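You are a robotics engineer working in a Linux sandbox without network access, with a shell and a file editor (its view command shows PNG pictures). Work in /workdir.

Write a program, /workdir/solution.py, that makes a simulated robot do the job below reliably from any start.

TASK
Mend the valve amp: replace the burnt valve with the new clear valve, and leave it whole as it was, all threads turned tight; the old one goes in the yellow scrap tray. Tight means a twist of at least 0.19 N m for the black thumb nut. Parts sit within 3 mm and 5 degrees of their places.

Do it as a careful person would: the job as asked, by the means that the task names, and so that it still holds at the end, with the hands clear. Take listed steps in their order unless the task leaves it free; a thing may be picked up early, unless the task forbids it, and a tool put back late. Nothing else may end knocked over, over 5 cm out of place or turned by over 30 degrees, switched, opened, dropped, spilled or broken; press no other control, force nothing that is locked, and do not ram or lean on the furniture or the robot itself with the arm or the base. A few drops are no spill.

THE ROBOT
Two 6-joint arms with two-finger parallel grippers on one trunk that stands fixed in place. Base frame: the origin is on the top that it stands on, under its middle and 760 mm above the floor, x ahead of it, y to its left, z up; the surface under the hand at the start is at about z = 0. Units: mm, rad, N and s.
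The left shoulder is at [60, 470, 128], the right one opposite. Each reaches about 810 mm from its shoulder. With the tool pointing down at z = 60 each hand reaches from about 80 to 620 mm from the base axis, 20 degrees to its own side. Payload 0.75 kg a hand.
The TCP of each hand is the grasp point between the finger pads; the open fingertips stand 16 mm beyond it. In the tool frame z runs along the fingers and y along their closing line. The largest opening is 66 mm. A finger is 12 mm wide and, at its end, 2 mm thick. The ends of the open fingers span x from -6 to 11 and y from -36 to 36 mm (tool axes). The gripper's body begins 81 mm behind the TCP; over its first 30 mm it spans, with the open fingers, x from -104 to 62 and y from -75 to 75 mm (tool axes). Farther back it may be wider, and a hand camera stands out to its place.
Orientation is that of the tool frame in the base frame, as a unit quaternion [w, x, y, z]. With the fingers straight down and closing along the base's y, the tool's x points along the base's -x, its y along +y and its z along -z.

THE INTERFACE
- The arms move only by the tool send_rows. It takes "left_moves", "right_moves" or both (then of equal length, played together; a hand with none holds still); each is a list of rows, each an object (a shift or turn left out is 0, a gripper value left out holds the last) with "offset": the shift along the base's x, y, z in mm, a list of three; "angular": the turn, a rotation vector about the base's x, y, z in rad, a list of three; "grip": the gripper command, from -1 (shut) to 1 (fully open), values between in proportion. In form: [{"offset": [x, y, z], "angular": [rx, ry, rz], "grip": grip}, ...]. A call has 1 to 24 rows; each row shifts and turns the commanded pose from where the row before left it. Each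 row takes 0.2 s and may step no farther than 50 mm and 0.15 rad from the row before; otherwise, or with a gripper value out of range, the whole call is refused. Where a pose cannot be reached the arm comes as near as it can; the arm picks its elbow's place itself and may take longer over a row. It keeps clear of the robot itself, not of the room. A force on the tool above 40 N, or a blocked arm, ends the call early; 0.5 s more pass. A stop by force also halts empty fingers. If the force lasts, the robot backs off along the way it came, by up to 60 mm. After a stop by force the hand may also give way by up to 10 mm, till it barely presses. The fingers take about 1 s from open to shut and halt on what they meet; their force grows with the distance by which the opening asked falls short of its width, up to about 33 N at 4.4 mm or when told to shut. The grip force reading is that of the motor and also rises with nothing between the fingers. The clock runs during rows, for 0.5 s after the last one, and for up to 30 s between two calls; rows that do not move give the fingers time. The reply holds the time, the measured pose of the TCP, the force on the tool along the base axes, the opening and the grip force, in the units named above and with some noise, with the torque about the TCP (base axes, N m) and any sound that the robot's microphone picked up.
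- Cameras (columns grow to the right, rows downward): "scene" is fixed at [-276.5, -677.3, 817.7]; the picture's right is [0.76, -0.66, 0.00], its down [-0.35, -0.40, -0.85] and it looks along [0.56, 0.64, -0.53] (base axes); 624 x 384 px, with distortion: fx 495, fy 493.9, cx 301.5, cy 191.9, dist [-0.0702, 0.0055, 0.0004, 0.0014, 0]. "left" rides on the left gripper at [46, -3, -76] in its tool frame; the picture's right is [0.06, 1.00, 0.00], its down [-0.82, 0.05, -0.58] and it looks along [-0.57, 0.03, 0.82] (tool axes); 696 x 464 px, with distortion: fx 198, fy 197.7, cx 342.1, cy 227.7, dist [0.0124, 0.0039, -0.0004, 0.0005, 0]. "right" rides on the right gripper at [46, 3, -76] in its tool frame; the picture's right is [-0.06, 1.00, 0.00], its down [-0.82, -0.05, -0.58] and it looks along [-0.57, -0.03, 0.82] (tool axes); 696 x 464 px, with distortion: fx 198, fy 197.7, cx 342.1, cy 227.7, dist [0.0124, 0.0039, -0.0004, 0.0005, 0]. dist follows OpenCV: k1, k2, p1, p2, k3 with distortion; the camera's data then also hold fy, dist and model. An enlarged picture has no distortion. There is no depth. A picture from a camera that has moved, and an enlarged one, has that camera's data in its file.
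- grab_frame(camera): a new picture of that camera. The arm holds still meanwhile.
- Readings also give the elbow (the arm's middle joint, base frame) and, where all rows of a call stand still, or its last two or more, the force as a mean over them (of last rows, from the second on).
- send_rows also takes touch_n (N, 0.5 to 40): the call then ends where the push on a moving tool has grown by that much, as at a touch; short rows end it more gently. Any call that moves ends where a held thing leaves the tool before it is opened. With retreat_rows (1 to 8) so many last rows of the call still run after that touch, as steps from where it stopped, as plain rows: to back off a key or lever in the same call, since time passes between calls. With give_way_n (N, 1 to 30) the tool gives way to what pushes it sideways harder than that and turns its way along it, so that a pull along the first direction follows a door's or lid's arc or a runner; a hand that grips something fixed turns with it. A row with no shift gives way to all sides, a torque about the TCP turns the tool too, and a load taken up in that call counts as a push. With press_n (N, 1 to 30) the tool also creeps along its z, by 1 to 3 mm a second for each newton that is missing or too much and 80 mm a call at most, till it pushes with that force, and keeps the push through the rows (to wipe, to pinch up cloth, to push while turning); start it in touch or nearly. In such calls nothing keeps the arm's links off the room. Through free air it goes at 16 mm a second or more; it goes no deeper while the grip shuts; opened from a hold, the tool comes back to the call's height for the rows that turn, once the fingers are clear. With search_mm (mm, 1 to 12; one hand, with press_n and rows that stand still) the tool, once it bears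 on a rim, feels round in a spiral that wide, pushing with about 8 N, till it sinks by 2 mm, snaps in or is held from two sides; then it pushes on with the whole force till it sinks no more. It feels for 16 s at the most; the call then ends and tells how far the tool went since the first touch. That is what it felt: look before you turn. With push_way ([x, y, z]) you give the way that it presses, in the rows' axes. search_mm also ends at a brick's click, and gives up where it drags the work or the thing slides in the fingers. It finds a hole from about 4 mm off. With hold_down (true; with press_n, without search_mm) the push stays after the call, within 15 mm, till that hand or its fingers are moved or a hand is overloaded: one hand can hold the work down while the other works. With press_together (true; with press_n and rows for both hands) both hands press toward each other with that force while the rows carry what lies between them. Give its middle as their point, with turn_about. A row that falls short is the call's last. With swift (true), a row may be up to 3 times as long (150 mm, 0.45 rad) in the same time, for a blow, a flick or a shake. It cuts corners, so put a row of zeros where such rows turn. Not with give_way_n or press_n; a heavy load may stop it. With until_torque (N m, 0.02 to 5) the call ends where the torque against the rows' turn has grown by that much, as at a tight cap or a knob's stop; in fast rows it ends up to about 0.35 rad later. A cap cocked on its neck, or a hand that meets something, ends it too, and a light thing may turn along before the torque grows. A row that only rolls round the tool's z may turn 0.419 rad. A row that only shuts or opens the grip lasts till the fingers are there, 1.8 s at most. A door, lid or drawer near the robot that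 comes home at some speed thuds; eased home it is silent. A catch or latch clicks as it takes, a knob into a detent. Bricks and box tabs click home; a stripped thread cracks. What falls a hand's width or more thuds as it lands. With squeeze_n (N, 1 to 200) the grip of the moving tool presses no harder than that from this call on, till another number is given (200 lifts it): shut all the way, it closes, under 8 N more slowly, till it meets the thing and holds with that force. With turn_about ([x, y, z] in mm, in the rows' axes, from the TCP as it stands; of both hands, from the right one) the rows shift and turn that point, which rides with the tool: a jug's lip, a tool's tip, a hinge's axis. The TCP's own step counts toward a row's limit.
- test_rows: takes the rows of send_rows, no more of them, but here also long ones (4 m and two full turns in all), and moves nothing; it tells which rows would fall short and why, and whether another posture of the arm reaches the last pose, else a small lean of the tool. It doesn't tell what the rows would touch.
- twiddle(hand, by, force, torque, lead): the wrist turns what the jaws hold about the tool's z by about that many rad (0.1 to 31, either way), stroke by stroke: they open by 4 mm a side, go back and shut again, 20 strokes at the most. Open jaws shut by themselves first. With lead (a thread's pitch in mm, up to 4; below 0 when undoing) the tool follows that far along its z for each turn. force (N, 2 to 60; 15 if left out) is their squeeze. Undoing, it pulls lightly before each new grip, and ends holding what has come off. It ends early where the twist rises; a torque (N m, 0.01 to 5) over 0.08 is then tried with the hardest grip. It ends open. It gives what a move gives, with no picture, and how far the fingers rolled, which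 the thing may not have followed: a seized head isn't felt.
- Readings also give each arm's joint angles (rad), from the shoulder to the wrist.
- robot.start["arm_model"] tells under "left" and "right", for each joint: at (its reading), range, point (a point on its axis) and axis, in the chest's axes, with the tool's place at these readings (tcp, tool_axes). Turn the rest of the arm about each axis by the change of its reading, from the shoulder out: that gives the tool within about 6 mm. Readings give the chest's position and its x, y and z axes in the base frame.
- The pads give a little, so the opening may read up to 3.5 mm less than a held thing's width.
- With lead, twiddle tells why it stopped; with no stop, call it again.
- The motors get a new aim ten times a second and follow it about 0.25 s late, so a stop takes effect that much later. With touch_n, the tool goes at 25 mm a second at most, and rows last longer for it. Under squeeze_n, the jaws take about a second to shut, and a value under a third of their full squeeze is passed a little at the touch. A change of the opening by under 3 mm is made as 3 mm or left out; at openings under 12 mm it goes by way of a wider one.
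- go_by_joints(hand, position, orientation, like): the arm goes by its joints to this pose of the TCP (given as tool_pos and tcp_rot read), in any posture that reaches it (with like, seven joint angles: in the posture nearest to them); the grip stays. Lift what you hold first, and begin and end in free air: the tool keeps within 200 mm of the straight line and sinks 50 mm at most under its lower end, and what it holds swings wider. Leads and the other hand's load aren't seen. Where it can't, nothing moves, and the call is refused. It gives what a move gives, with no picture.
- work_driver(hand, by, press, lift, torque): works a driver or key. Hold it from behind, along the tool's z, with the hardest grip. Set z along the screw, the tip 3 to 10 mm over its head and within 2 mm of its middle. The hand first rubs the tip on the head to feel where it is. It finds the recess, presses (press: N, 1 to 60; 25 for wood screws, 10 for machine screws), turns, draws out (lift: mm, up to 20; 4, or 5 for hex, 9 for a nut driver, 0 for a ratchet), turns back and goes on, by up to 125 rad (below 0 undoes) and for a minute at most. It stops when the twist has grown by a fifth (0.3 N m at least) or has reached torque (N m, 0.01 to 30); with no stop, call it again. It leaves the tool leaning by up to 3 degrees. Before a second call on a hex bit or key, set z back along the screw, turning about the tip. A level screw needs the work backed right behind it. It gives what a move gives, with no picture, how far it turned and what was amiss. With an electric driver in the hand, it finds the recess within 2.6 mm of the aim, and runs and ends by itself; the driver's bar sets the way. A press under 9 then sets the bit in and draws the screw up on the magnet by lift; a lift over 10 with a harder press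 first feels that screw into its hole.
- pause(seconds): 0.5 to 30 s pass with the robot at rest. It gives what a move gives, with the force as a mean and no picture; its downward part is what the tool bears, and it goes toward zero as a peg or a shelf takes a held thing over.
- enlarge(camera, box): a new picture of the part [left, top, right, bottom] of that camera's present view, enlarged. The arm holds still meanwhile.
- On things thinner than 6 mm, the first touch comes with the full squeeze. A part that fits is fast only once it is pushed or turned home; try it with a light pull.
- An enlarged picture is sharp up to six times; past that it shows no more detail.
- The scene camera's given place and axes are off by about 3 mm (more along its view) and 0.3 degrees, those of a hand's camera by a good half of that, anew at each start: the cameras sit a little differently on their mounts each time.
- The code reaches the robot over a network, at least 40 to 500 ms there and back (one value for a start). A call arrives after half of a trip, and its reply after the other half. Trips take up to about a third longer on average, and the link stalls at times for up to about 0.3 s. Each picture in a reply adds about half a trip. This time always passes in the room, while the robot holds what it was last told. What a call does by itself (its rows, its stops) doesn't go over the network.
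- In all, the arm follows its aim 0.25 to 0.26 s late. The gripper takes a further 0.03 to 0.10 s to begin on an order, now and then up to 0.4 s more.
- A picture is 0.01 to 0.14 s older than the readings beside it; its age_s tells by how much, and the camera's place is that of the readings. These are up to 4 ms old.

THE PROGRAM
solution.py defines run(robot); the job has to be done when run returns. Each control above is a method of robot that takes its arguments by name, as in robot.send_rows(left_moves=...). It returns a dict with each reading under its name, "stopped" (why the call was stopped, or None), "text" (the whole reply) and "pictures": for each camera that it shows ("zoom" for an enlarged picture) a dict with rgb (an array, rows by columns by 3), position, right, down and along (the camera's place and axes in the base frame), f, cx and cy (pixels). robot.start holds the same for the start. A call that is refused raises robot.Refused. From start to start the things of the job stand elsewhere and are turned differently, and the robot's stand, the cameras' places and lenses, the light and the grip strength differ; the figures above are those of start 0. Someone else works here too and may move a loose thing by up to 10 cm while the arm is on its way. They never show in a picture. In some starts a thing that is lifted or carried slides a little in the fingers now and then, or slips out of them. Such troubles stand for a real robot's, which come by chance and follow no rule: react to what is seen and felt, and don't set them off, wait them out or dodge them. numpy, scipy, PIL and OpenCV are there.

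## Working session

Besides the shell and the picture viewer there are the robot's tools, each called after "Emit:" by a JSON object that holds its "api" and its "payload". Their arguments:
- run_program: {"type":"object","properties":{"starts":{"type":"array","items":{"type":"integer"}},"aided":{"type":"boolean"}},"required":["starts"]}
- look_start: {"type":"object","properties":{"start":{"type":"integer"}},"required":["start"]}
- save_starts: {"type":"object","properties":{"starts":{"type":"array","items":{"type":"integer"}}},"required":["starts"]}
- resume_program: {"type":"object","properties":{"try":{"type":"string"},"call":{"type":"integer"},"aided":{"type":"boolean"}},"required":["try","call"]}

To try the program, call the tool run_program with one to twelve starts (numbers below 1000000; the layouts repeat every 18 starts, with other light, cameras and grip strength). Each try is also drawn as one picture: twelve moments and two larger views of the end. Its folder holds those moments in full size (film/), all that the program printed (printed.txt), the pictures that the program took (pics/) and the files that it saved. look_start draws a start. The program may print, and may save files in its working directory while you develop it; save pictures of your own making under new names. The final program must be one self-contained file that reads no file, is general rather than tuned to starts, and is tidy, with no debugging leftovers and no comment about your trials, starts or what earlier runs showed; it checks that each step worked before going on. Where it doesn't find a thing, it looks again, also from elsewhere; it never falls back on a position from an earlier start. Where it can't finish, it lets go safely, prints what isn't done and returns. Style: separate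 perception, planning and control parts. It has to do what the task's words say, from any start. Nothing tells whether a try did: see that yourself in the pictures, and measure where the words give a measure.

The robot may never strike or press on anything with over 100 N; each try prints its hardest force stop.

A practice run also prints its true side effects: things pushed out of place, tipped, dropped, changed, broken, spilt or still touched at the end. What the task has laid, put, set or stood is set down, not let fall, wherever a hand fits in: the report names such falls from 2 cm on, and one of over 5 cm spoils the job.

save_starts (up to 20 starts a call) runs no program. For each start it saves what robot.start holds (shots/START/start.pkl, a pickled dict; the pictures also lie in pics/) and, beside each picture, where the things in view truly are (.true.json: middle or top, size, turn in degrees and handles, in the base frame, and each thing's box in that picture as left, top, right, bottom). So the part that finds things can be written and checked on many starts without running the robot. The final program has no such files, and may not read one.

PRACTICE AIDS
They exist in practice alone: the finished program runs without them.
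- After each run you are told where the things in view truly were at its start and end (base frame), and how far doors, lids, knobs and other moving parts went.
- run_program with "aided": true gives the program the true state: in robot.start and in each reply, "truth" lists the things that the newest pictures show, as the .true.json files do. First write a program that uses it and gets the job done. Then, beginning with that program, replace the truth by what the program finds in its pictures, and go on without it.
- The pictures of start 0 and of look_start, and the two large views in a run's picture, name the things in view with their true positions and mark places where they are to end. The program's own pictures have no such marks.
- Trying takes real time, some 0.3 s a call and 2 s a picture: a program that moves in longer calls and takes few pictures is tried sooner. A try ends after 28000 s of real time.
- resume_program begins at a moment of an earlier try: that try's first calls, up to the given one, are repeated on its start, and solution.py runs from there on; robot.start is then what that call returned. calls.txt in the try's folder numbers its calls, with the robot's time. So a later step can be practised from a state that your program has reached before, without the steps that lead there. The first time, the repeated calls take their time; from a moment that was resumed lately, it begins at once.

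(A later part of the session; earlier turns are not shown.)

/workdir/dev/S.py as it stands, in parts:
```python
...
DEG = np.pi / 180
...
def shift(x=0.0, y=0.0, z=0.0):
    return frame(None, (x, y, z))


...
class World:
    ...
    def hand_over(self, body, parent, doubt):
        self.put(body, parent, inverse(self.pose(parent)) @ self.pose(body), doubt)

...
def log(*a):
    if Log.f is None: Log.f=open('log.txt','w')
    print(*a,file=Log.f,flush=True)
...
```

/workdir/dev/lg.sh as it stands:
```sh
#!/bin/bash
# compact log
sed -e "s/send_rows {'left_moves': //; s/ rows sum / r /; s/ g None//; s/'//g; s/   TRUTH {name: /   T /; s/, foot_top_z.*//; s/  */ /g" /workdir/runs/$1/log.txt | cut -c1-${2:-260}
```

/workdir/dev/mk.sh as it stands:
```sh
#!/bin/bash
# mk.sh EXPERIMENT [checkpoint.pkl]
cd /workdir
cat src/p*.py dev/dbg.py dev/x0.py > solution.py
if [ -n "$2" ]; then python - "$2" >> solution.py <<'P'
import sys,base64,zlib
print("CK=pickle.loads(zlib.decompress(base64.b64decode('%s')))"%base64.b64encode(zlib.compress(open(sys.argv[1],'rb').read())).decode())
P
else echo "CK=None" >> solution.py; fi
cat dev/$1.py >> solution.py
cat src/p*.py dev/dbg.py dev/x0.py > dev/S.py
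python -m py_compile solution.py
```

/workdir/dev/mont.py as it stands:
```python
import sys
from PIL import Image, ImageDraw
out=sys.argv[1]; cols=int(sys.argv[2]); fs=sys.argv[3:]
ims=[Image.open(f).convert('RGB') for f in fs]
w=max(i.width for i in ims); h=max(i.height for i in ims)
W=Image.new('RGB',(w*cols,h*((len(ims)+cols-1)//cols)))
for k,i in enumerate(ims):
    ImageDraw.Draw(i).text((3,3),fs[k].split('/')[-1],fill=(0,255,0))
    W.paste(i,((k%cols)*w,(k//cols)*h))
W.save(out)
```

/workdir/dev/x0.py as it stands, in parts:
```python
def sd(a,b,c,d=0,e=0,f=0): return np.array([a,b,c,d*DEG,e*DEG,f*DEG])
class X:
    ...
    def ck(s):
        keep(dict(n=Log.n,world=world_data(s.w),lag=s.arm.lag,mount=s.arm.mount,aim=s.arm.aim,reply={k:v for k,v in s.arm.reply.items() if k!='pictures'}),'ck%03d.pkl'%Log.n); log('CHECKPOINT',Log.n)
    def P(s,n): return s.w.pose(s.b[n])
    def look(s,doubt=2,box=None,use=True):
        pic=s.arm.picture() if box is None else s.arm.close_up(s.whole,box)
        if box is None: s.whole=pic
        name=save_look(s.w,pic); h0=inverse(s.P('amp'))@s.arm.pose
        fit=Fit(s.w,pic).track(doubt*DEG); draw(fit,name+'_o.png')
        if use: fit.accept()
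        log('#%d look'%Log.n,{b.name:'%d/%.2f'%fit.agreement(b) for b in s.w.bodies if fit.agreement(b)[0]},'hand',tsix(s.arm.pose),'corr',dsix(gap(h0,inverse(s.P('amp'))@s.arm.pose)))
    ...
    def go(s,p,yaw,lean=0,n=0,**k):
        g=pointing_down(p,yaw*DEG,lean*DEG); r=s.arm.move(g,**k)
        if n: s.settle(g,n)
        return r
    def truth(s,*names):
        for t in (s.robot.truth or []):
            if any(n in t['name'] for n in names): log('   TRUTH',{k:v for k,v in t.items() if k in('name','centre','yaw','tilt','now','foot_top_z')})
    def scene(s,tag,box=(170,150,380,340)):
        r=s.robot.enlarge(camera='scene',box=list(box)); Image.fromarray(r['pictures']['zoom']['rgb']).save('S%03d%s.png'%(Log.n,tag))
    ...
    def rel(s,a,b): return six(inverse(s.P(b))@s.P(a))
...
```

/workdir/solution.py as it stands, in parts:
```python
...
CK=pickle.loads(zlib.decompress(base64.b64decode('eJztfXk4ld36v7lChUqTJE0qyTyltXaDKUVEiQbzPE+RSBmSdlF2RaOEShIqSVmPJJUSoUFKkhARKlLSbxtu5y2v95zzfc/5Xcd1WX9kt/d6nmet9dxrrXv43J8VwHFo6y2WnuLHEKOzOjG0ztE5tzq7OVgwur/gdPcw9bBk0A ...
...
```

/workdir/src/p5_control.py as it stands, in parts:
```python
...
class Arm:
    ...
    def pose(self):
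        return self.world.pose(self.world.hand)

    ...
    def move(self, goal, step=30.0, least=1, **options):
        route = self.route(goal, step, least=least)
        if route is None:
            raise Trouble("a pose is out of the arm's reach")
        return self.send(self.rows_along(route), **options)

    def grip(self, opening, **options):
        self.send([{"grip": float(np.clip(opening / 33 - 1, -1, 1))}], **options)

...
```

Emit:
{"api": "resume_program", "payload": {"try": "runs/012_start0", "call": 168, "aided": true}}

```text
start 0: the program ran to its end; ended at 631 s after 72 calls; force stops 0; side effects: amp valve burnt is still touched; picture: runs/014_start0/film.png
truly, at the start (base frame, mm): red valve amp middle [258.0, 150.0, 88.0], turned -90.0 degrees; steel valve guard middle [240.0, 150.0, 146.0], turned -90.0 degrees; clear valve middle [240.0, 186.0, 103.0], turned -90.0 degrees; clear valve middle [220.0, -35.0, 54.0], turned -90.0 degrees; black thumb nut middle [240.0, 242.0, 158.0], turned -90.0 degrees; black thumb nut middle [240.0, 58.0, 158.0], turned -90.0 degrees; burnt valve middle [240.0, 114.0, 103.0], turned -90.0 degrees; amp scrap top [309.0, -82.0, 15.0], turned -90.0 degrees; music box lid middle [268.0, -630.0, 80.0], turned to -0.0 degrees (shut 0.0, open 100.0); coffee mill crank middle [490.0, -383.0, 101.0], turned to 0.0 degrees (shut 0.0, open 360.0); valve amp leaflet middle [464.0, 356.0, 133.0], turned -90.0 degrees; coffee bean jar middle [470.0, -470.0, 50.0], turned -90.0 degrees; music box crank middle [280.0, -657.0, 40.0], turned to 0.0 degrees (shut 0.0, open 360.0); music box middle [270.0, -630.0, 38.0], turned -90.0 degrees; coffee pot middle [270.0, -263.0, 45.0], turned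 90.0 degrees; tea glass middle [450.0, -620.0, 43.0], turned 90.0 degrees
truly, at the end (base frame, mm): red valve amp middle [258.0, 150.0, 88.0], turned -90.0 degrees; steel valve guard middle [262.0, 344.0, 18.0], turned 0.0 degrees; clear valve middle [240.0, 186.0, 103.0], turned -90.0 degrees; clear valve middle [220.0, -35.0, 54.0], turned -90.0 degrees; black thumb nut middle [297.0, 409.0, 17.0], turned -94.0 degrees; black thumb nut middle [237.0, 409.0, 17.0], turned 96.0 degrees; burnt valve middle [240.0, 113.0, 120.0], turned -90.0 degrees; amp scrap top [309.0, -82.0, 15.0], turned -90.0 degrees; repair work board middle [265.0, 150.0, 13.0], turned -90.0 degrees; yellow scrap tray middle [309.0, -82.0, 22.0], turned -90.0 degrees; music box lid middle [268.0, -630.0, 80.0], turned to -0.0 degrees (shut 0.0, open 100.0); coffee mill crank middle [490.0, -383.0, 101.0], turned to 0.0 degrees (shut 0.0, open 360.0); valve amp leaflet middle [464.0, 356.0, 133.0], turned -90.0 degrees; coffee bean jar middle [470.0, -470.0, 50.0], turned -90.0 degrees; soda bottle middle [520.0, -60.0, 98.0], turned 90.0 degrees; music box crank middle [280.0, -657.0, 40.0], turned to 0.0 degrees (shut 0.0, open 360.0)
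truly, parts that move: music box lid turns from 0 (shut) to 100 (open) degrees: -0 at the start, -0 to -0 on the way, -0 at the end; coffee mill crank turns from 0 (shut) to 360 (open) degrees: 0 at the start, 0 to 0 on the way, 0 at the end; music box crank turns from 0 (shut) to 360 (open) degrees: 0 at the start, 0 to 0 on the way, 0 at the end; soda stand head slides from 0 (shut) to 150 (open) mm: 0 at the start, 0 to 0 on the way, 0 at the end
```

```bash
cd /workdir; dev/lg.sh 014_start0 200 | tail -n +10; cat runs/014_start0/printed.txt
```

```text
#175 6 r [0. 0. 0.]} t 552.7 p [237.6, 61.0, 224.8] F [-0.1, 0.5, 0.5] T [-0.01, -0.04, -0.02] op 23.2 18.2 
#176 12 r [ -3. 344.3 4.8]} t 555.9 p [234.3, 403.9, 232.6] F [2.1, -1.4, 1.6] T [-0.02, -0.03, 0.03] op 23.2 18.4 
#177 look {board: 53/0.91, amp: 13/0.54, nut0: 17/0.76, nut1: 9/0.11} hand [237.5 410.8 232.99 -0.39 -0.07 -59.31] corr [-0.21 0.07 0.34 -0.05 0.05 -0.05]
#178 6 r [ 2. -0.7 -176.3]} t 558.5 p [235.3, 405.9, 59.9] F [0.6, 0.3, 1.4] T [-0.01, 0.05, 0.03] op 23.2 18.5 
#179 look {board: 45/1.00, amp: 21/0.48, nut0: 17/0.88} hand [238.33 410.52 60.09 0.15 0.93 -60.63] corr [ 0.3 -0.56 -0.13 -0.05 -0.02 0.14]
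#180 9 r [ 1.3 1. -35.5], touch_n: 3} t 561.9 p [234.7, 406.9, 27.7] F [1.2, -0.3, -1.9] T [-0.04, -0.09, 0.0] op 22.4 19.6 STOP stopped in row 9 (left hand): the force on the tool changed by as much 
 TEXT ["stopped in row 9 (left hand): the force on the tool changed by as much as was asked; the commanded pose now lies on the rows line, as far along as the tool got"]
#181 look {board: 38/0.76, amp: 21/0.86, nut0: 15/0.20} hand [237.3 410.79 27.8 0.43 0.68 -59.67] corr [-0.17 0.14 -0.06 0.14 0.07 0.09]
[236.76 410.66 9.42 1.22 0.2 129.49]
#182 1 r [0 0 0] g 0.21212121212121215} t 563.8 p [234.4, 406.3, 28.9] F [1.7, -1.2, -1.5] T [0.0, -0.07, 0.01] op 40.7 0.1 
#183 2 r [ 5.7 -1.6 44.8]} t 565.0 p [236.3, 405.1, 69.6] F [-0.7, -0.3, -2.9] T [0.01, -0.06, 0.03] op 40.7 0.1 
#184 look {board: 57/0.98, amp: 25/0.48, nut0: 23/0.78} hand [239. 410.04 69.92 -0.24 -0.49 -60.07] corr [-0.24 -0.21 0.11 -0.03 -0.14 0.02]
#185 6 r [ 0. -0.7 156.5]} t 567.6 p [242.4, 403.6, 227.2] F [-2.6, 0.4, -2.9] T [0.0, -0.02, -0.04] op 40.7 0.1 
#186 1 r [0 0 0] g 1.0} t 569.0 p [242.4, 403.7, 227.8] F [-3.3, 0.3, -2.9] T [-0.06, -0.03, 0.0] op 66.1 0.1 
#187 7 r [ -9.3 -197.5 -5.9]} t 571.2 p [233.9, 210.5, 222.5] F [-2.8, 3.7, -1.8] T [0.08, -0.02, 0.04] op 66.1 0.1 
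#188 look {board: 60/0.97, amp: 78/0.88, guard: 274/0.97, tray: 14/0.00} hand [238.93 212.21 222.1 -0.13 -0.04 -90.7 ] corr [ 0.32 -0.37 -0.42 -0.13 -0.24 -0.15]
#189 look {board: 44/0.77, amp: 135/0.96, guard: 368/0.98} hand [238.81 212.26 222.2 -0.12 -0.02 -90.67] corr [-0.12 0.07 0.13 0.01 0.02 0.03]
#190 3 r [ 1.6 -58.7 -29.5]} t 574.0 p [234.3, 149.4, 191.6] F [-2.5, 4.7, -1.7] T [0.11, 0.0, -0.05] op 66.1 0.0 
#191 look {board: 48/0.98, amp: 49/0.84, guard: 359/0.94, tray: 21/0.00} hand [238.64 149.69 191.23 0.08 -0.19 -90.31] corr [ 0.24 -0.58 -0.24 -0.05 -0.14 0. ]
[-24.8 -0.84 141.03 0.03 -0.01 -0.24]
#192 5 r [ 3.5 7.7 -40.4]} t 576.4 p [237.7, 153.1, 157.2] F [0.0, -1.4, 1.9] T [0.02, 0.03, 0.03] op 66.1 0.0 
#193 2 r [-2.6 -7.2 2.6]} t 577.6 p [237.1, 151.5, 154.1] F [-1.9, 2.6, -0.9] T [0.06, 0.02, 0.01] op 66.1 0.1 
#194 2 r [-1. 0.5 1.3]} t 578.7 p [236.2, 152.2, 154.0] F [-0.9, 2.2, -0.8] T [-0.04, -0.1, -0.06] op 66.1 0.1 
 err [ 0.32 -0.93 1.46 -0.21 -0.22 0.12]
#195 look {board: 17/1.00, amp: 17/0.71, guard: 459/0.92, tray: 12/0.08} hand [239.95 153.29 153.29 0.22 0.23 -90.34] corr [-0.21 0.53 -0.31 0.01 0. -0.08]
CHECKPOINT 195
#196 1 r [0 0 0] g -1.0, squeeze_n: 25} t 581.0 p [236.1, 152.4, 154.0] F [-0.6, 1.4, 0.2] T [0.07, 0.07, -0.06] op 47.5 22.5 
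#197 look {board: 17/1.00, amp: 17/0.76, guard: 448/0.77, tray: 12/0.00} hand [240.04 153.57 153.22 0.28 0.29 -90.06] corr [ 0.19 0.06 -0.07 -0.02 -0.02 0.03]
[ -1.74 0.42 0.15 126.7 127.35 0.07]
 T red valve amp, centre: [258.0, 150.0, 88.0], yaw: -90.0, tilt: 0
 T steel valve guard, centre: [239.0, 149.0, 146.0], yaw: -90.0, tilt: 0
#198 7 r [-0.6 0.7 27.3]} t 583.9 p [236.2, 152.1, 173.5] F [0.1, 0.0, -4.2] T [-0.03, -0.04, -0.03] op 47.5 22.4 
#199 look {board: 20/0.15, amp: 6/1.00, guard: 448/0.88, tray: 13/0.00} hand [240.11 153.34 172.87 0.31 0.24 -90. ] corr [-0.14 0.02 -0.07 -0.07 0.02 0.18]
[ -1.79 -0.28 0.17 127.1 126.97 0.21]
#200 2 r [-0.5 0.5 40. ]} t 585.8 p [235.6, 152.1, 211.7] F [0.9, 0.8, -4.5] T [-0.02, -0.03, 0.0] op 47.5 22.0 
#201 look {board: 5/1.00, amp: 6/1.00, guard: 448/0.94, tray: 10/0.00} hand [239.71 153.34 211.32 0.25 0.12 -89.82] corr [ 0.07 -0.01 0.05 -0.13 -0.12 0.15]
[ -1.8 -0.28 0.18 127.1 126.94 0.17]
 T red valve amp, centre: [258.0, 150.0, 88.0], yaw: -90.0, tilt: 0
 T steel valve guard, centre: [239.0, 148.0, 205.0], yaw: -90.0, tilt: 0
CHECKPOINT 202
#203 14 r [ 20.1 191.3 2.7]} t 590.6 p [257.1, 337.2, 227.5] F [2.4, -2.4, 0.2] T [-0.02, -0.06, -0.06] op 47.5 22.3 
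#204 look {board: 17/1.00, amp: 47/0.77, guard: 448/0.91} hand [261.46 342.35 227.58 0.97 -0.55 -0.67] corr [-0.09 0.15 -0.21 0.15 -0.04 -0.2 ]
#205 6 r [ -0.4 4.4 -171.6]} t 593.3 p [251.3, 344.6, 60.5] F [-0.2, -1.0, 1.2] T [0.04, 0.06, 0.01] op 47.5 22.7 
#206 look {board: 22/1.00, amp: 26/1.00, guard: 448/0.94, nut0: 23/0.17} hand [254.75 348.69 59.38 0.62 -0.08 -0.07] corr [-0.03 0.6 -1.38 0.15 -0.38 -0.09]
[ -1.82 -0.21 0.18 127.06 126.96 0.24] [256.57 348.49 59.2 0.25 -0.97 89.97]
#207 10 r [ 5.5 -2.1 -39.1], touch_n: 3} t 596.8 p [258.4, 342.6, 27.5] F [0.6, -0.3, 2.2] T [-0.17, -0.15, 0.04] op 47.5 22.6 STOP stopped in row 10 (left hand): the force on the tool changed by as m
 TEXT ["stopped in row 10 (left hand): the force on the tool changed by as much as was asked; the commanded pose now lies on the rows line, as far along as the tool got"]
#208 look {board: 21/1.00, amp: 16/1.00, guard: 448/0.98, nut0: 29/0.31} hand [261.3 345.84 26.74 0.31 0.09 -0.18] corr [ 0.1 0.38 -0.14 0.11 -0.05 -0.01]
[263.13 345.65 26.56 0.14 -0.58 89.87]
 T steel valve guard, centre: [262.0, 343.0, 20.0], yaw: 0.0, tilt: 0
#209 1 r [0 0 0] g 1.0} t 599.1 p [258.1, 344.2, 27.8] F [2.3, -1.2, -0.1] T [0.03, 0.04, -0.09] op 65.7 0.1 
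#210 2 r [-0.3 -6.5 57.3]} t 600.3 p [254.1, 341.5, 80.2] F [0.0, 1.5, -2.9] T [-0.01, -0.05, -0.02] op 65.7 0.1 
#211 look {board: 38/0.97, amp: 29/1.00, guard: 303/0.91, nut0: 18/0.11, nut1: 8/0.50} hand [257.58 345.78 80.35 -0.7 0.07 0.42] corr [-0.11 0.18 0.59 -0. -0.19 0.02]
#212 5 r [ -0.4 -0. 149.8]} t 602.8 p [256.3, 339.7, 229.6] F [0.3, 0.2, -1.9] T [0.0, -0.02, 0.02] op 65.7 0.0 
 T steel valve guard, centre: [262.0, 343.0, 18.0], yaw: 0.0, tilt: 0
CHECKPOINT 212
#213 7 r [ -20.9 -193.1 14.5]} t 605.0 p [237.4, 146.0, 246.0] F [-2.0, 3.0, -2.1] T [-0.06, -0.06, -0.05] op 65.7 0.1 
#214 look {board: 79/0.95, amp: 74/0.82, guard: 161/0.98, nut0: 8/0.00, nut1: 8/0.62, tray: 18/0.50} hand [241.49 146.88 245.95 0.94 0.28 -0.26] corr [ 0.11 -0.17 0.03 -0.08 0.02 -0.09]
#215 look {board: 60/0.82, amp: 150/0.83, guard: 162/0.82, tray: 18/0.67} hand [241.49 146.88 245.95 0.94 0.28 -0.26] corr [0. 0. 0. 0. 0. 0.]
#216 7 r [ -2.4 -30.1 -50.6]} t 608.7 p [236.9, 114.9, 199.8] F [1.0, -1.4, 1.5] T [0.05, 0.06, 0.06] op 65.7 0.1 
#217 look {board: 28/0.89, amp: 52/0.69, guard: 32/0.78, tray: 36/0.11} hand [240.04 115.93 199.17 -0.45 1.13 -44.93] corr [-0.36 0.32 -0.28 -0.22 0.22 -0.26]
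#218 look {board: 44/0.77, amp: 73/0.82, tray: 8/0.12} hand [240.04 115.93 199.17 -0.45 1.13 -44.93] corr [0. 0. 0. 0. 0. 0.]
#219 1 r [0 0 0] g 0.39393939393939403} t 611.4 p [235.9, 114.5, 198.2] F [-0.4, 0.7, 1.0] T [0.04, -0.05, 0.03] op 45.6 0.2 
#220 2 r [ 1.6 2. -32.6]} t 612.6 p [238.6, 116.8, 168.5] F [0.1, -1.0, 2.6] T [0.04, 0.04, -0.02] op 45.6 0.1 
#221 2 r [-2.3 -1.4 -2.9]} t 613.8 p [236.2, 116.0, 165.0] F [1.0, -0.4, 2.0] T [0.04, 0.04, 0.06] op 45.6 0.0 
 err [ 0.76 -0.29 0.58 -0.02 -0.01 0.3 ]
#222 look {board: 19/1.00, amp: 36/0.92, guard: 14/0.79, tray: 25/0.04} hand [239.62 116.94 164.7 0.03 -0.16 -45.23] corr [ 0.18 0.2 0.01 0.01 -0.17 0.07]
#223 5 r [ 4.5 2.1 -37.3]} t 616.2 p [236.4, 116.1, 127.4] F [-1.1, -0.7, 1.9] T [0.03, 0.06, -0.05] op 45.6 0.1 
#224 2 r [ 2.3 -3.5 4.4]} t 617.4 p [236.1, 116.0, 126.6] F [-2.4, 3.8, -1.6] T [-0.03, -0.05, 0.06] op 45.6 0.2 
#225 2 r [ 1.3 -0.9 8.9]} t 618.6 p [238.2, 115.3, 128.0] F [-0.6, 0.6, -2.4] T [-0.03, 0.0, 0.02] op 45.6 0.0 
 err [-1.13 0.48 -0.45 -0.1 -0.05 0.2 ]
#226 look {board: 16/1.00, amp: 36/0.97, tray: 24/0.12} hand [241.22 115.95 127.62 -0.01 0.04 -45.06] corr [-0.1 -0.02 -0.11 -0.11 -0.01 0.13]
CHECKPOINT 226
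#227 1 r [0 0 0] g -1.0, squeeze_n: 200} t 620.4 p [238.6, 114.7, 128.8] F [1.5, -2.7, -0.1] T [0.14, 0.05, -0.02] op 27.4 33.0 
#228 look {board: 16/1.00, amp: 30/1.00, tray: 10/0.00} hand [241.61 115.41 128.35 -0.32 -0.14 -45.06] corr [ 0.01 0.07 -0.06 -0.01 -0.06 0.01]
#230 2 r [0 0 4]} t 622.8 p [238.6, 114.7, 128.8] F [1.2, -0.5, -3.5] T [-0.09, -0.04, -0.05] op 27.4 33.0 
#231 look {board: 16/1.00, amp: 30/0.97, tray: 10/0.00} hand [241.61 115.41 128.35 -0.32 -0.14 -44.91] corr [0. 0. 0. 0. 0. 0.]
 T red valve amp, centre: [258.0, 150.0, 88.0], yaw: -90.0, tilt: 0
 T burnt valve, centre: [240.0, 114.0, 103.0], yaw: -90.0, tilt: 0
#232 2 r [0 0 4]} t 624.6 p [238.7, 114.7, 130.1] F [-1.1, 0.1, -12.5] T [-0.31, -0.16, -0.06] op 27.4 33.2 
#233 look {board: 16/1.00, amp: 30/0.97, tray: 9/0.00} hand [241.72 115.42 129.64 -0.26 -0.04 -44.9 ] corr [0. 0. 0. 0. 0. 0.]
 T red valve amp, centre: [258.0, 150.0, 88.0], yaw: -90.0, tilt: 0
 T burnt valve, centre: [240.0, 114.0, 104.0], yaw: -90.0, tilt: 0
#234 2 r [0 0 4]} t 626.4 p [238.7, 114.5, 132.1] F [-0.3, -0.6, -14.4] T [-0.33, -0.11, -0.03] op 27.4 33.2 
#235 look {board: 16/1.00, amp: 30/1.00, guard: 2/1.00, tray: 9/0.00} hand [241.75 115.22 131.65 -0.11 0.02 -44.87] corr [0. 0. 0. 0. 0. 0.]
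 T red valve amp, centre: [258.0, 150.0, 88.0], yaw: -90.0, tilt: 0
 T burnt valve, centre: [240.0, 114.0, 106.0], yaw: -90.0, tilt: 0
#236 2 r [0 0 4]} t 628.3 p [238.9, 113.9, 142.0] F [-0.5, -0.2, -2.8] T [-0.06, -0.02, -0.02] op 27.4 32.6 {heard: pop}
#237 look {board: 17/1.00, amp: 31/1.00, guard: 2/1.00, tray: 10/0.00} hand [242.01 114.61 141.6 -0.43 -0.22 -44.95] corr [0. 0. 0. 0. 0. 0.]
 T red valve amp, centre: [258.0, 150.0, 88.0], yaw: -90.0, tilt: 0
 T burnt valve, centre: [241.0, 113.0, 116.0], yaw: -90.0, tilt: 0
#238 2 r [0 0 4]} t 630.1 p [239.0, 114.2, 146.3] F [0.1, 0.5, -2.8] T [-0.06, -0.04, -0.05] op 27.4 33.8 
#239 look {board: 17/1.00, amp: 32/0.94, guard: 4/1.00, tray: 10/0.00} hand [242.15 114.93 145.89 -0.37 -0.12 -44.91] corr [0. 0. 0. 0. 0. 0.]
 T red valve amp, centre: [258.0, 150.0, 88.0], yaw: -90.0, tilt: 0
 T burnt valve, centre: [240.0, 113.0, 120.0], yaw: -90.0, tilt: 0
CHECKPOINT 240
```

```bash
cd /workdir; python dev/mont.py v/m.png 2 runs/014_start0/{L201_o,L211_o,L215,L218,L228_o,S240}.png
```

```text
(no output)
```

View /workdir/v/m.png

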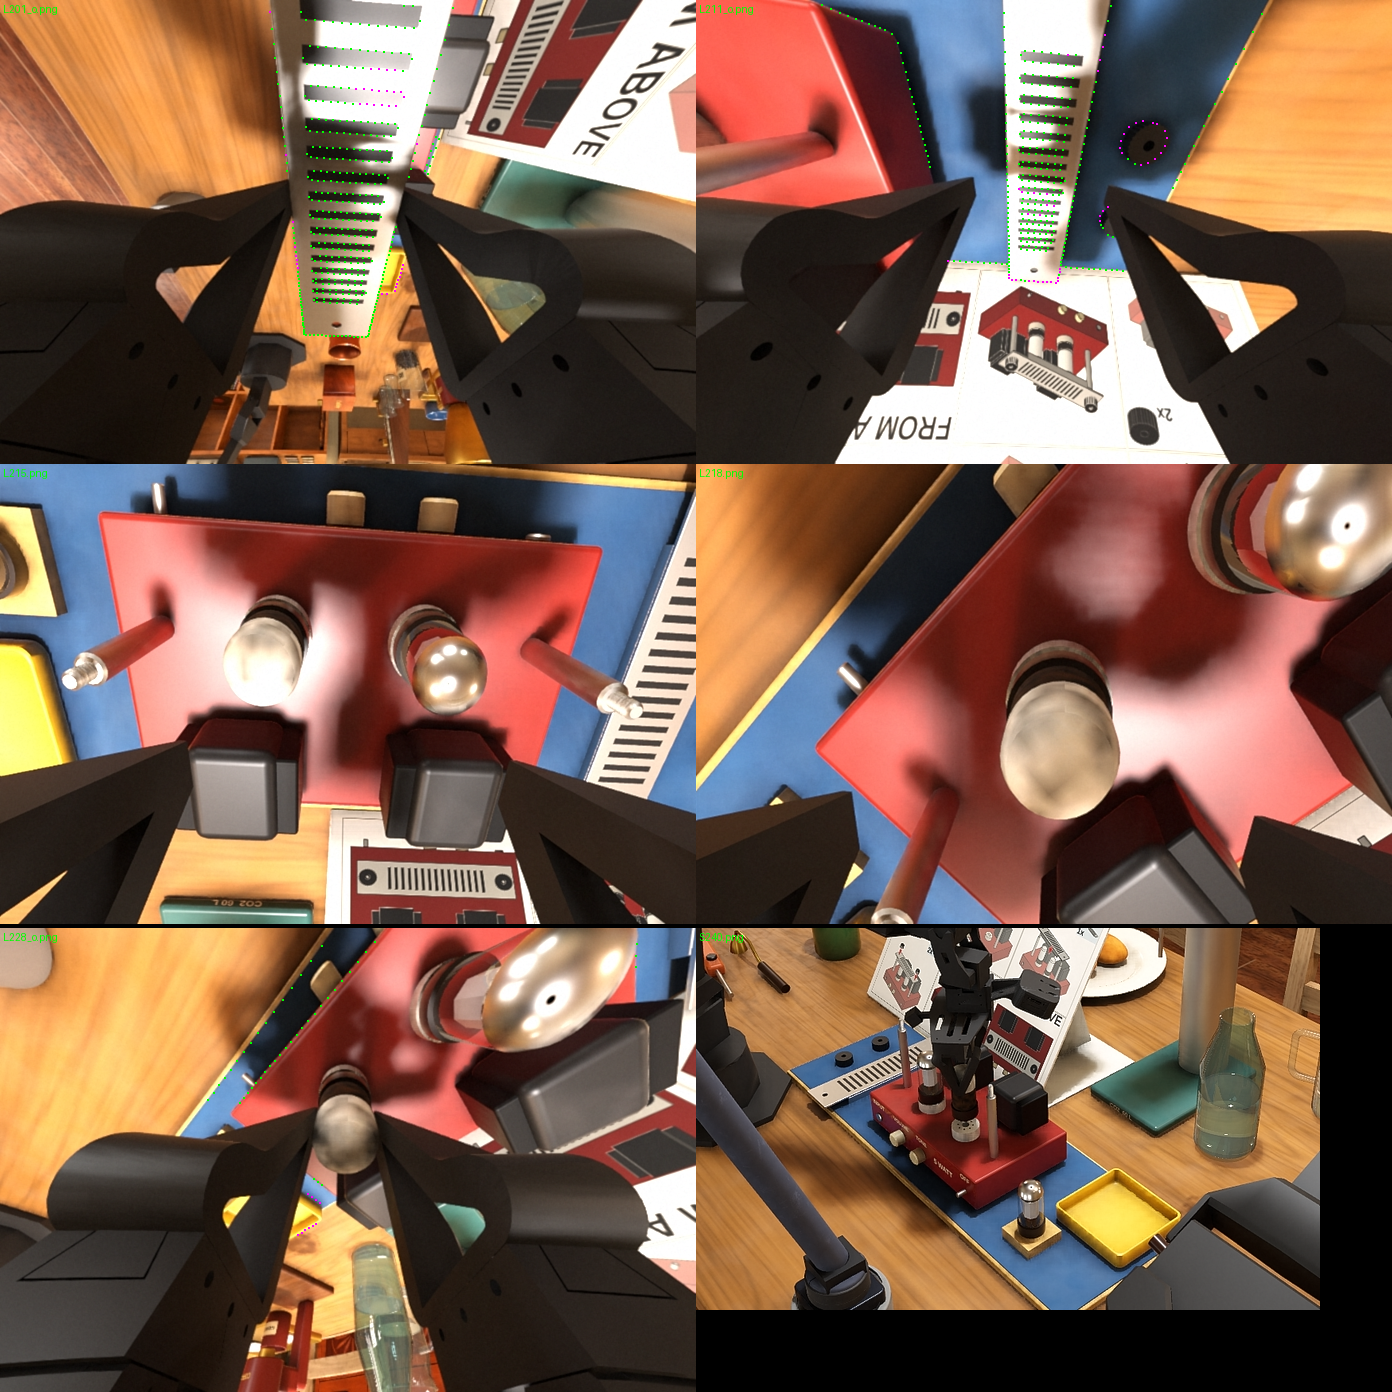

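```bash
cd /workdir; cat > dev/x6.py <<'E'
def run(robot):
    x=X(robot,CK); a=x.arm; w=x.w; b=x.b
    x.go((240,114,190),-45); x.look(2,use=False); x.scene('a',(200,180,304,244)); x.scene('b',(200,215,304,279))
    x.go((245,114,225),-66); x.look(2); x.go((285,20,225),-66,20); x.look(3)
    T=np.array([309.,-80,15]); h=np.array([np.cos(66*DEG),-np.sin(66*DEG),0]); up=np.array([0,0,1.])
    L=a.pose[2,3]-x.P('valve0')[2,3]; log('valve in hand',x.rel('valve0','hand')); L=52+11
    C=T+h*30
    x.go(C-h*22+up*110,-66,20); x.look(2); x.look(1,box=(200,80,490,273),use=False)
    a.grip(0,squeeze_n=8)
    def arc(t): return C+L*(-h*np.sin(t)+up*np.cos(t))+up*4*np.sin(t)
    x.go(arc(20*DEG)+up*8,-66,20,n=1,step=10); x.look(1,use=False); x.truth('burnt','tray'); x.scene('',(260,230,400,330))
    for t in(20,35,50,62,72):
        x.go(arc(t*DEG)-up*2,-66,20,step=4); x.look(1,use=False); x.truth('burnt','tray')
    x.scene('',(260,230,400,330)); x.ck()
    a.grip(45); x.truth('burnt','tray'); a.move(shift(*(up*60-h*20))@a.pose); x.look(1,use=False); x.truth('burnt','tray')
    w.hand_over(b['valve0'],b['board'],sd(2,2,2)); b['valve0'].solids=[]
    x.go((280,0,225),-66,20); x.go((240,114,230),-45); x.look(3); x.go((250,104,170),-45); x.look(2); x.look(1,box=(270,60,420,160),use=False); x.ck()
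    x.go((240,114,230),-45); x.go((225,10,225),-72,5); x.look(2); x.go((220,-35,170),-72); x.look(2); x.look(1,box=(226,66,458,221),use=False)
    v=x.P('valve2')[:3,3]; x.go(v+(0,0,95),-45,n=1); x.look(2); x.look(1,box=(226,66,458,221),use=False); v=x.P('valve2')[:3,3]
    x.go(v+(0,0,52),-45,n=2,step=8); x.look(1); x.ck()
    a.grip(0,squeeze_n=200); x.look(1); x.look(1,box=x.Z,use=False); w.hand_over(b['valve2'],w.hand,sd(.5,.5,.5,1,1,1)); x.truth('clear')
    a.move(shift(z=20)@a.pose,step=3); x.look(1); x.truth('clear'); a.move(shift(z=40)@a.pose); x.look(1); x.look(1,box=x.Z,use=False); x.scene('a',(240,245,344,309)); x.truth('clear'); x.ck()
E
dev/mk.sh x6 runs/014_start0/ck240.pkl
```

```text
(no output)
```

Emit:
{"api": "resume_program", "payload": {"try": "runs/014_start0", "call": 240, "aided": true}}

```text
start 0: the program ran to its end; ended at 693 s after 59 calls; force stops 0; side effects: amp valve new is still touched; picture: runs/015_start0/film.png
truly, at the start (base frame, mm): red valve amp middle [258.0, 150.0, 88.0], turned -90.0 degrees; steel valve guard middle [240.0, 150.0, 146.0], turned -90.0 degrees; clear valve middle [240.0, 186.0, 103.0], turned -90.0 degrees; clear valve middle [220.0, -35.0, 54.0], turned -90.0 degrees; black thumb nut middle [240.0, 242.0, 158.0], turned -90.0 degrees; black thumb nut middle [240.0, 58.0, 158.0], turned -90.0 degrees; burnt valve middle [240.0, 114.0, 103.0], turned -90.0 degrees; amp scrap top [309.0, -82.0, 15.0], turned -90.0 degrees; music box lid middle [268.0, -630.0, 80.0], turned to -0.0 degrees (shut 0.0, open 100.0); coffee mill crank middle [490.0, -383.0, 101.0], turned to 0.0 degrees (shut 0.0, open 360.0); valve amp leaflet middle [464.0, 356.0, 133.0], turned -90.0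 degrees; coffee bean jar middle [470.0, -470.0, 50.0], turned -90.0 degrees; music box crank middle [280.0, -657.0, 40.0], turned to 0.0 degrees (shut 0.0, open 360.0); music box middle [270.0, -630.0, 38.0], turned -90.0 degrees; coffee pot middle [270.0, -263.0, 45.0], turned 90.0 degrees; tea glass middle [450.0, -620.0, 43.0], turned 90.0 degrees
truly, at the end (base frame, mm): red valve amp middle [258.0, 150.0, 88.0], turned -90.0 degrees; steel valve guard middle [262.0, 344.0, 18.0], turned 0.0 degrees; clear valve middle [240.0, 186.0, 103.0], turned -90.0 degrees; clear valve middle [222.0, -37.0, 112.0], turned -88.0 degrees; black thumb nut middle [297.0, 409.0, 17.0], turned -94.0 degrees; black thumb nut middle [237.0, 409.0, 17.0], turned 96.0 degrees; burnt valve middle [304.0, -71.0, 30.0], turned -158.0 degrees; amp scrap top [309.0, -82.0, 15.0], turned -90.0 degrees; yellow scrap tray middle [309.0, -82.0, 22.0], turned -90.0 degrees; repair work board middle [265.0, 150.0, 13.0], turned -90.0 degrees; coffee pot middle [270.0, -263.0, 45.0], turned 90.0 degrees; music box lid middle [268.0, -630.0, 80.0], turned to -0.0 degrees (shut 0.0, open 100.0); soda bottle middle [520.0, -60.0, 98.0], turned 90.0 degrees; coffee mill crank middle [490.0, -383.0, 101.0], turned to 0.0 degrees (shut 0.0, open 360.0); coffee bean jar middle [470.0, -470.0, 50.0], turned -90.0 degrees; music box crank middle [280.0, -657.0, 40.0], turned to 0.0 degrees (shut 0.0, open 360.0)
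truly, parts that move: music box lid turns from 0 (shut) to 100 (open) degrees: -0 at the start, -0 to -0 on the way, -0 at the end; coffee mill crank turns from 0 (shut) to 360 (open) degrees: 0 at the start, 0 to 0 on the way, 0 at the end; music box crank turns from 0 (shut) to 360 (open) degrees: 0 at the start, 0 to 0 on the way, 0 at the end; soda stand head slides from 0 (shut) to 150 (open) mm: 0 at the start, 0 to 0 on the way, 0 at the end; soda siphon stand gas button slides from 0 (shut) to 6 (open) mm: -0 at the start, -0 to -0 on the way, -0 at the end
```

```bash
cd /workdir; dev/lg.sh 015_start0 170; cat runs/015_start0/printed.txt; ls runs/015_start0/S*
```

```text
#241 2 r [-6. -1.4 44. ]} t 632.4 p [234.5, 113.5, 189.6] F [0.0, 0.4, -3.1] T [0.01, -0.02, -0.03] op 27.4 33.5 
#242 look {board: 23/1.00, amp: 32/0.94, guard: 33/0.88, tray: 11/0.09} hand [237.97 114.22 189.32 0.4 0.03 -44.68] corr [0. 0. 0. 0. 0. 0.]
#245 4 r [10.9 0.1 27.8]} t 635.7 p [244.7, 111.8, 226.2] F [-3.7, 4.3, -3.0] T [-0.07, 0.0, 0.03] op 27.4 33.0 
#246 look {board: 21/0.95, amp: 25/1.00, tray: 17/0.35} hand [248.03 112.39 226.13 -0.39 0.82 -65.88] corr [-0.05 -0.13 0.32 -0.46 -0.06 -0.02]
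#247 4 r [ 35.1 -94.2 -1.7]} t 637.9 p [281.2, 22.4, 219.6] F [-3.5, 4.9, -2.4] T [0.06, 0.02, 0.02] op 27.4 33.2 
#248 look {board: 48/0.96, amp: 26/0.69, tray: 30/0.50} hand [282.45 21.98 219.52 -17.6 -8.03 -66.03] corr [ 0.09 0.04 -0.06 -0.02 -0.19 -0.05]
valve in hand [ 2.03 -0.16 53.07 -68.61 -166.08 0.24]
#249 5 r [ 31.2 -106.7 -95.9]} t 640.6 p [313.7, -84.3, 123.8] F [-4.1, 8.0, -1.4] T [-0.03, -0.02, -0.01] op 27.4 33.5 
#250 look {board: 21/0.95, tray: 58/0.53} hand [312.94 -86.23 123.4 -18.39 -8.46 -66.21] corr [ 0.23 -0.51 -0.29 -0.25 -0.27 -0.17]
#251 look {board: 7/0.00, tray: 93/1.00} hand [312.94 -86.23 123.4 -18.39 -8.46 -66.21] corr [0. 0. 0. 0. 0. 0.]
#252 1 r [0 0 0] g -1.0, squeeze_n: 8} t 642.9 p [313.3, -85.4, 123.3] F [-3.9, 8.2, -2.0] T [-0.05, -0.08, -0.01] op 28.1 8.4 
#253 4 r [ -1.5 2. -44.4]} t 644.6 p [313.0, -85.1, 82.8] F [1.1, -2.1, 0.9] T [0.03, 0.02, 0.01] op 28.1 8.7 
#254 2 r [ 2.9 -3.5 6.5]} t 645.8 p [313.5, -85.8, 81.6] F [-1.4, 4.6, -1.0] T [0.06, 0.06, 0.01] op 28.1 9.0 
 err [ 0.3 0.02 2.27 -0.11 0. 0.14]
#255 look {board: 24/1.00, tray: 59/0.83} hand [312.13 -87.74 81.29 -18.18 -8.09 -66.14] corr [0. 0. 0. 0. 0. 0.]
 T burnt valve, centre: [315.0, -96.0, 56.0], yaw: -113.0, tilt: 20
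 T yellow scrap tray, centre: [309.0, -82.0, 22.0], yaw: -90.0, tilt: 0
#257 2 r [ -1.1 3.3 -13.2]} t 648.1 p [314.7, -87.2, 78.3] F [2.7, -5.0, 7.4] T [0.08, 0.02, -0.05] op 28.1 8.9 
#258 look {board: 23/1.00, tray: 60/0.78} hand [313.16 -89.2 78.05 -18.83 -8.47 -65.94] corr [0. 0. 0. 0. 0. 0.]
 T burnt valve, centre: [316.0, -97.0, 53.0], yaw: -113.0, tilt: 21
 T yellow scrap tray, centre: [309.0, -82.0, 22.0], yaw: -90.0, tilt: 0
#259 5 r [-6.7 13.7 1. ]} t 650.5 p [308.1, -72.5, 69.6] F [3.8, -8.4, 1.6] T [-0.02, -0.05, 0.04] op 28.1 8.8 
#260 look {board: 41/0.63, tray: 75/0.83} hand [306.48 -74.44 69.42 -18.33 -8.21 -66.2 ] corr [0. 0. 0. 0. 0. 0.]
 T burnt valve, centre: [311.0, -87.0, 47.0], yaw: -118.0, tilt: 40
 T yellow scrap tray, centre: [309.0, -82.0, 22.0], yaw: -90.0, tilt: 0
#261 5 r [ -4.7 11.3 -13. ]} t 653.0 p [303.2, -61.7, 62.7] F [2.3, -4.1, 4.1] T [0.03, -0.02, 0.0] op 28.1 9.3 
#262 look {board: 41/0.54, tray: 103/0.50} hand [301.4 -63.67 62.57 -18.64 -8.24 -65.8 ] corr [0. 0. 0. 0. 0. 0.]
 T burnt valve, centre: [307.0, -78.0, 44.0], yaw: -125.0, tilt: 58
 T yellow scrap tray, centre: [309.0, -82.0, 22.0], yaw: -90.0, tilt: 0
#263 5 r [ -2.6 7.2 -16.5]} t 655.4 p [299.5, -53.5, 41.1] F [2.9, -5.2, 1.5] T [0.01, 0.0, 0.0] op 28.1 8.1 
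#264 look {board: 41/0.93, tray: 106/0.58} hand [297.42 -55.56 40.97 -18.21 -7.93 -66.34] corr [0. 0. 0. 0. 0. 0.]
 T burnt valve, centre: [304.0, -72.0, 31.0], yaw: -156.0, tilt: 90
 T yellow scrap tray, centre: [309.0, -83.0, 22.0], yaw: -90.0, tilt: 0
#265 2 r [ 0.1 3.2 -4.8]} t 657.2 p [299.6, -52.8, 40.2] F [3.3, -6.8, 3.3] T [0.11, 0.06, -0.03] op 27.7 8.0 
#266 look {board: 42/0.86, tray: 107/0.59} hand [297.42 -54.93 40.13 -18.55 -8.31 -65.85] corr [0. 0. 0. 0. 0. 0.]
 T burnt valve, centre: [304.0, -71.0, 30.0], yaw: -159.0, tilt: 92
 T yellow scrap tray, centre: [309.0, -82.0, 22.0], yaw: -90.0, tilt: 0
CHECKPOINT 267
#268 1 r [0 0 0] g 0.36363636363636354} t 659.5 p [299.0, -51.6, 38.7] F [2.3, -3.8, 0.1] T [-0.03, -0.01, -0.04] op 44.8 0.1 
 T burnt valve, centre: [304.0, -71.0, 30.0], yaw: -158.0, tilt: 92
 T yellow scrap tray, centre: [309.0, -82.0, 22.0], yaw: -90.0, tilt: 0
#269 3 r [-9.6 18.9 59.4]} t 660.9 p [290.1, -34.0, 88.8] F [1.1, -3.1, -1.7] T [-0.05, -0.07, -0.03] op 44.8 0.1 
#270 look {board: 38/0.84, amp: 24/1.00, tray: 76/0.39} hand [289.08 -35.61 88.77 -17. -7.79 -65.49] corr [0. 0. 0. 0. 0. 0.]
 T burnt valve, centre: [304.0, -71.0, 30.0], yaw: -158.0, tilt: 92
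 T yellow scrap tray, centre: [309.0, -82.0, 22.0], yaw: -90.0, tilt: 0
#271 5 r [ -5.6 35.1 141.4]} t 663.3 p [282.0, -0.4, 229.5] F [-0.9, 1.0, -2.6] T [-0.06, 0.0, 0.01] op 44.8 0.1 
#272 5 r [-47.4 115.8 -5.4]} t 665.1 p [238.6, 112.6, 238.7] F [2.3, -4.3, 1.5] T [-0.03, -0.05, -0.04] op 44.8 0.0 
#273 look {board: 38/0.89, amp: 40/0.95, guard: 38/0.76, tray: 18/0.11} hand [241.93 113.71 238.49 -0.18 -0.78 -44.9 ] corr [-0.19 0.48 -0.2 0.51 0.16 0.12]
#274 3 r [ 9.3 -11.2 -76.4]} t 667.2 p [246.4, 105.8, 169.8] F [-0.1, -0.7, 1.9] T [0.07, -0.01, 0.04] op 44.8 0.1 
#275 look {board: 21/0.95, amp: 35/0.94, guard: 2/0.50, tray: 24/0.08} hand [249.83 106.88 169.38 -0.04 -0.27 -45.09] corr [ 0.29 0.29 -0.21 -0.01 -0.15 -0.06]
#276 look {board: 4/1.00, amp: 21/1.00} hand [249.83 106.88 169.38 -0.04 -0.27 -45.09] corr [0. 0. 0. 0. 0. 0.]
CHECKPOINT 276
#277 3 r [-13.6 4.2 73.2]} t 669.9 p [234.8, 110.3, 226.4] F [1.0, 0.2, -2.8] T [-0.07, 0.01, -0.03] op 44.8 0.0 
#278 5 r [ -11.8 -101.7 -9.9]} t 671.7 p [223.2, 11.9, 223.3] F [-3.2, 6.4, -3.3] T [-0.02, -0.03, 0.06] op 44.8 0.1 
#279 look {board: 46/0.87, amp: 40/0.82, tray: 39/0.21} hand [225.06 11.32 223.01 -4.68 -1.23 -71.97] corr [-0.07 -0.36 0.05 -0.08 -0.05 -0.01]
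#280 3 r [ -3.9 -45.2 -53.5]} t 673.7 p [220.4, -33.3, 171.1] F [-3.0, 8.8, -3.2] T [-0.06, -0.02, -0.05] op 44.8 0.1 
#281 look {board: 56/0.86, amp: 42/1.00, tray: 44/0.20} hand [221.42 -34.11 170.36 -0.3 0.13 -72.17] corr [ 0.02 -0.14 -0.34 -0.18 -0.09 0.05]
#282 look {board: 99/0.48, amp: 22/1.00, tray: 96/0.09} hand [221.42 -34.11 170.36 -0.3 0.13 -72.17] corr [0. 0. 0. 0. 0. 0.]
#283 4 r [ -2.3 3.3 -43. ]} t 676.7 p [218.3, -33.0, 118.6] F [2.3, -10.4, 0.5] T [0.05, 0.02, -0.04] op 44.8 0.1 
#284 2 r [5.3 2.1 3.1]} t 677.8 p [218.0, -32.6, 121.3] F [3.2, -9.0, 1.1] T [0.08, 0.03, 0.02] op 44.8 0.0 
 err [ 0.89 0.17 0.43 -0.11 -0.18 -0.2 ]
#285 look {board: 53/0.77, amp: 35/0.94, tray: 46/0.22} hand [219.25 -33.16 120.56 0.13 0.2 -44.92] corr [ 0.04 0. -0.28 0.02 0.02 -0.12]
#286 look {board: 110/0.37, amp: 27/1.00, tray: 27/0.11} hand [219.25 -33.16 120.56 0.13 0.2 -44.92] corr [0. 0. 0. 0. 0. 0.]
#287 6 r [ 1.4 1.3 -52.9]} t 681.2 p [218.9, -31.1, 82.7] F [0.7, -1.1, 1.7] T [0.05, 0.02, -0.04] op 44.8 0.1 
#288 2 r [ 0.3 -4.4 0.6]} t 682.4 p [218.1, -31.9, 79.7] F [-0.9, 4.1, 0.2] T [0.09, 0.0, -0.08] op 44.8 0.1 
#289 2 r [ 1.6 -0.2 -0.9]} t 683.6 p [219.3, -31.6, 77.6] F [-3.2, 7.0, -1.4] T [-0.07, 0.0, -0.01] op 44.8 0.0 
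 err [-0.32 -0.84 1.24 -0.07 -0.15 -0.32]
#290 look {board: 58/0.67, amp: 39/0.90, tray: 51/0.76} hand [219.98 -32.22 77.43 -0.28 -0.21 -44.82] corr [-0.43 -0.07 0.38 -0.36 -0.35 -0.14]
CHECKPOINT 290
#291 1 r [0 0 0] g -1.0, squeeze_n: 200} t 685.6 p [219.7, -31.9, 77.4] F [-0.9, 3.9, 2.1] T [0.0, 0.12, -0.06] op 27.4 33.1 
#292 look {board: 52/0.67, amp: 39/0.90, tray: 29/0.72} hand [220.3 -32.4 77.17 0.04 -0.25 -44.81] corr [-0.14 0.12 -0.06 -0.06 -0.03 -0.03]
#293 look {board: 109/0.40, amp: 5/1.00, tray: 8/0.00} hand [220.3 -32.4 77.17 0.04 -0.25 -44.81] corr [0. 0. 0. 0. 0. 0.]
 T clear valve, centre: [240.0, 186.0, 103.0], yaw: -90.0, tilt: 0
 T clear valve, centre: [220.0, -35.0, 54.0], yaw: -88.0, tilt: 0
#294 7 r [ 0.1 -0.6 30.6]} t 689.1 p [220.0, -32.3, 92.3] F [0.3, 0.4, -2.0] T [-0.06, 0.01, -0.09] op 27.4 32.9 
#295 look {board: 50/0.64, amp: 39/0.90, tray: 26/0.77} hand [220.66 -32.6 92. 0.36 -0.24 -44.7 ] corr [-0.11 0.18 -0.06 -0.02 -0.06 0.01]
 T clear valve, centre: [240.0, 186.0, 103.0], yaw: -90.0, tilt: 0
 T clear valve, centre: [221.0, -35.0, 68.0], yaw: -88.0, tilt: 0
#296 2 r [-0.3 0.6 40. ]} t 690.9 p [220.7, -33.8, 135.1] F [-0.9, 0.0, -2.9] T [-0.03, -0.01, -0.01] op 27.4 33.3 
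#297 look {board: 50/1.00, amp: 36/1.00, tray: 21/0.10} hand [221.51 -34.08 134.97 0.57 0.01 -44.49] corr [-0.1 0.1 0.17 -0.01 -0.01 0.06]
#298 look {board: 96/0.57, amp: 24/1.00, tray: 11/0.45} hand [221.51 -34.08 134.97 0.57 0.01 -44.49] corr [0. 0. 0. 0. 0. 0.]
 T clear valve, centre: [240.0, 186.0, 103.0], yaw: -90.0, tilt: 0
 T clear valve, centre: [222.0, -37.0, 112.0], yaw: -88.0, tilt: 0
CHECKPOINT 299
runs/015_start0/S243a.png
runs/015_start0/S244b.png
runs/015_start0/S256.png
runs/015_start0/S267.png
runs/015_start0/S299a.png
```

```bash
cd /workdir; python dev/mont.py v/m.png 2 runs/015_start0/{S244b,S299a,L276,L298,S267,L270_o}.png
```

```text
(no output)
```

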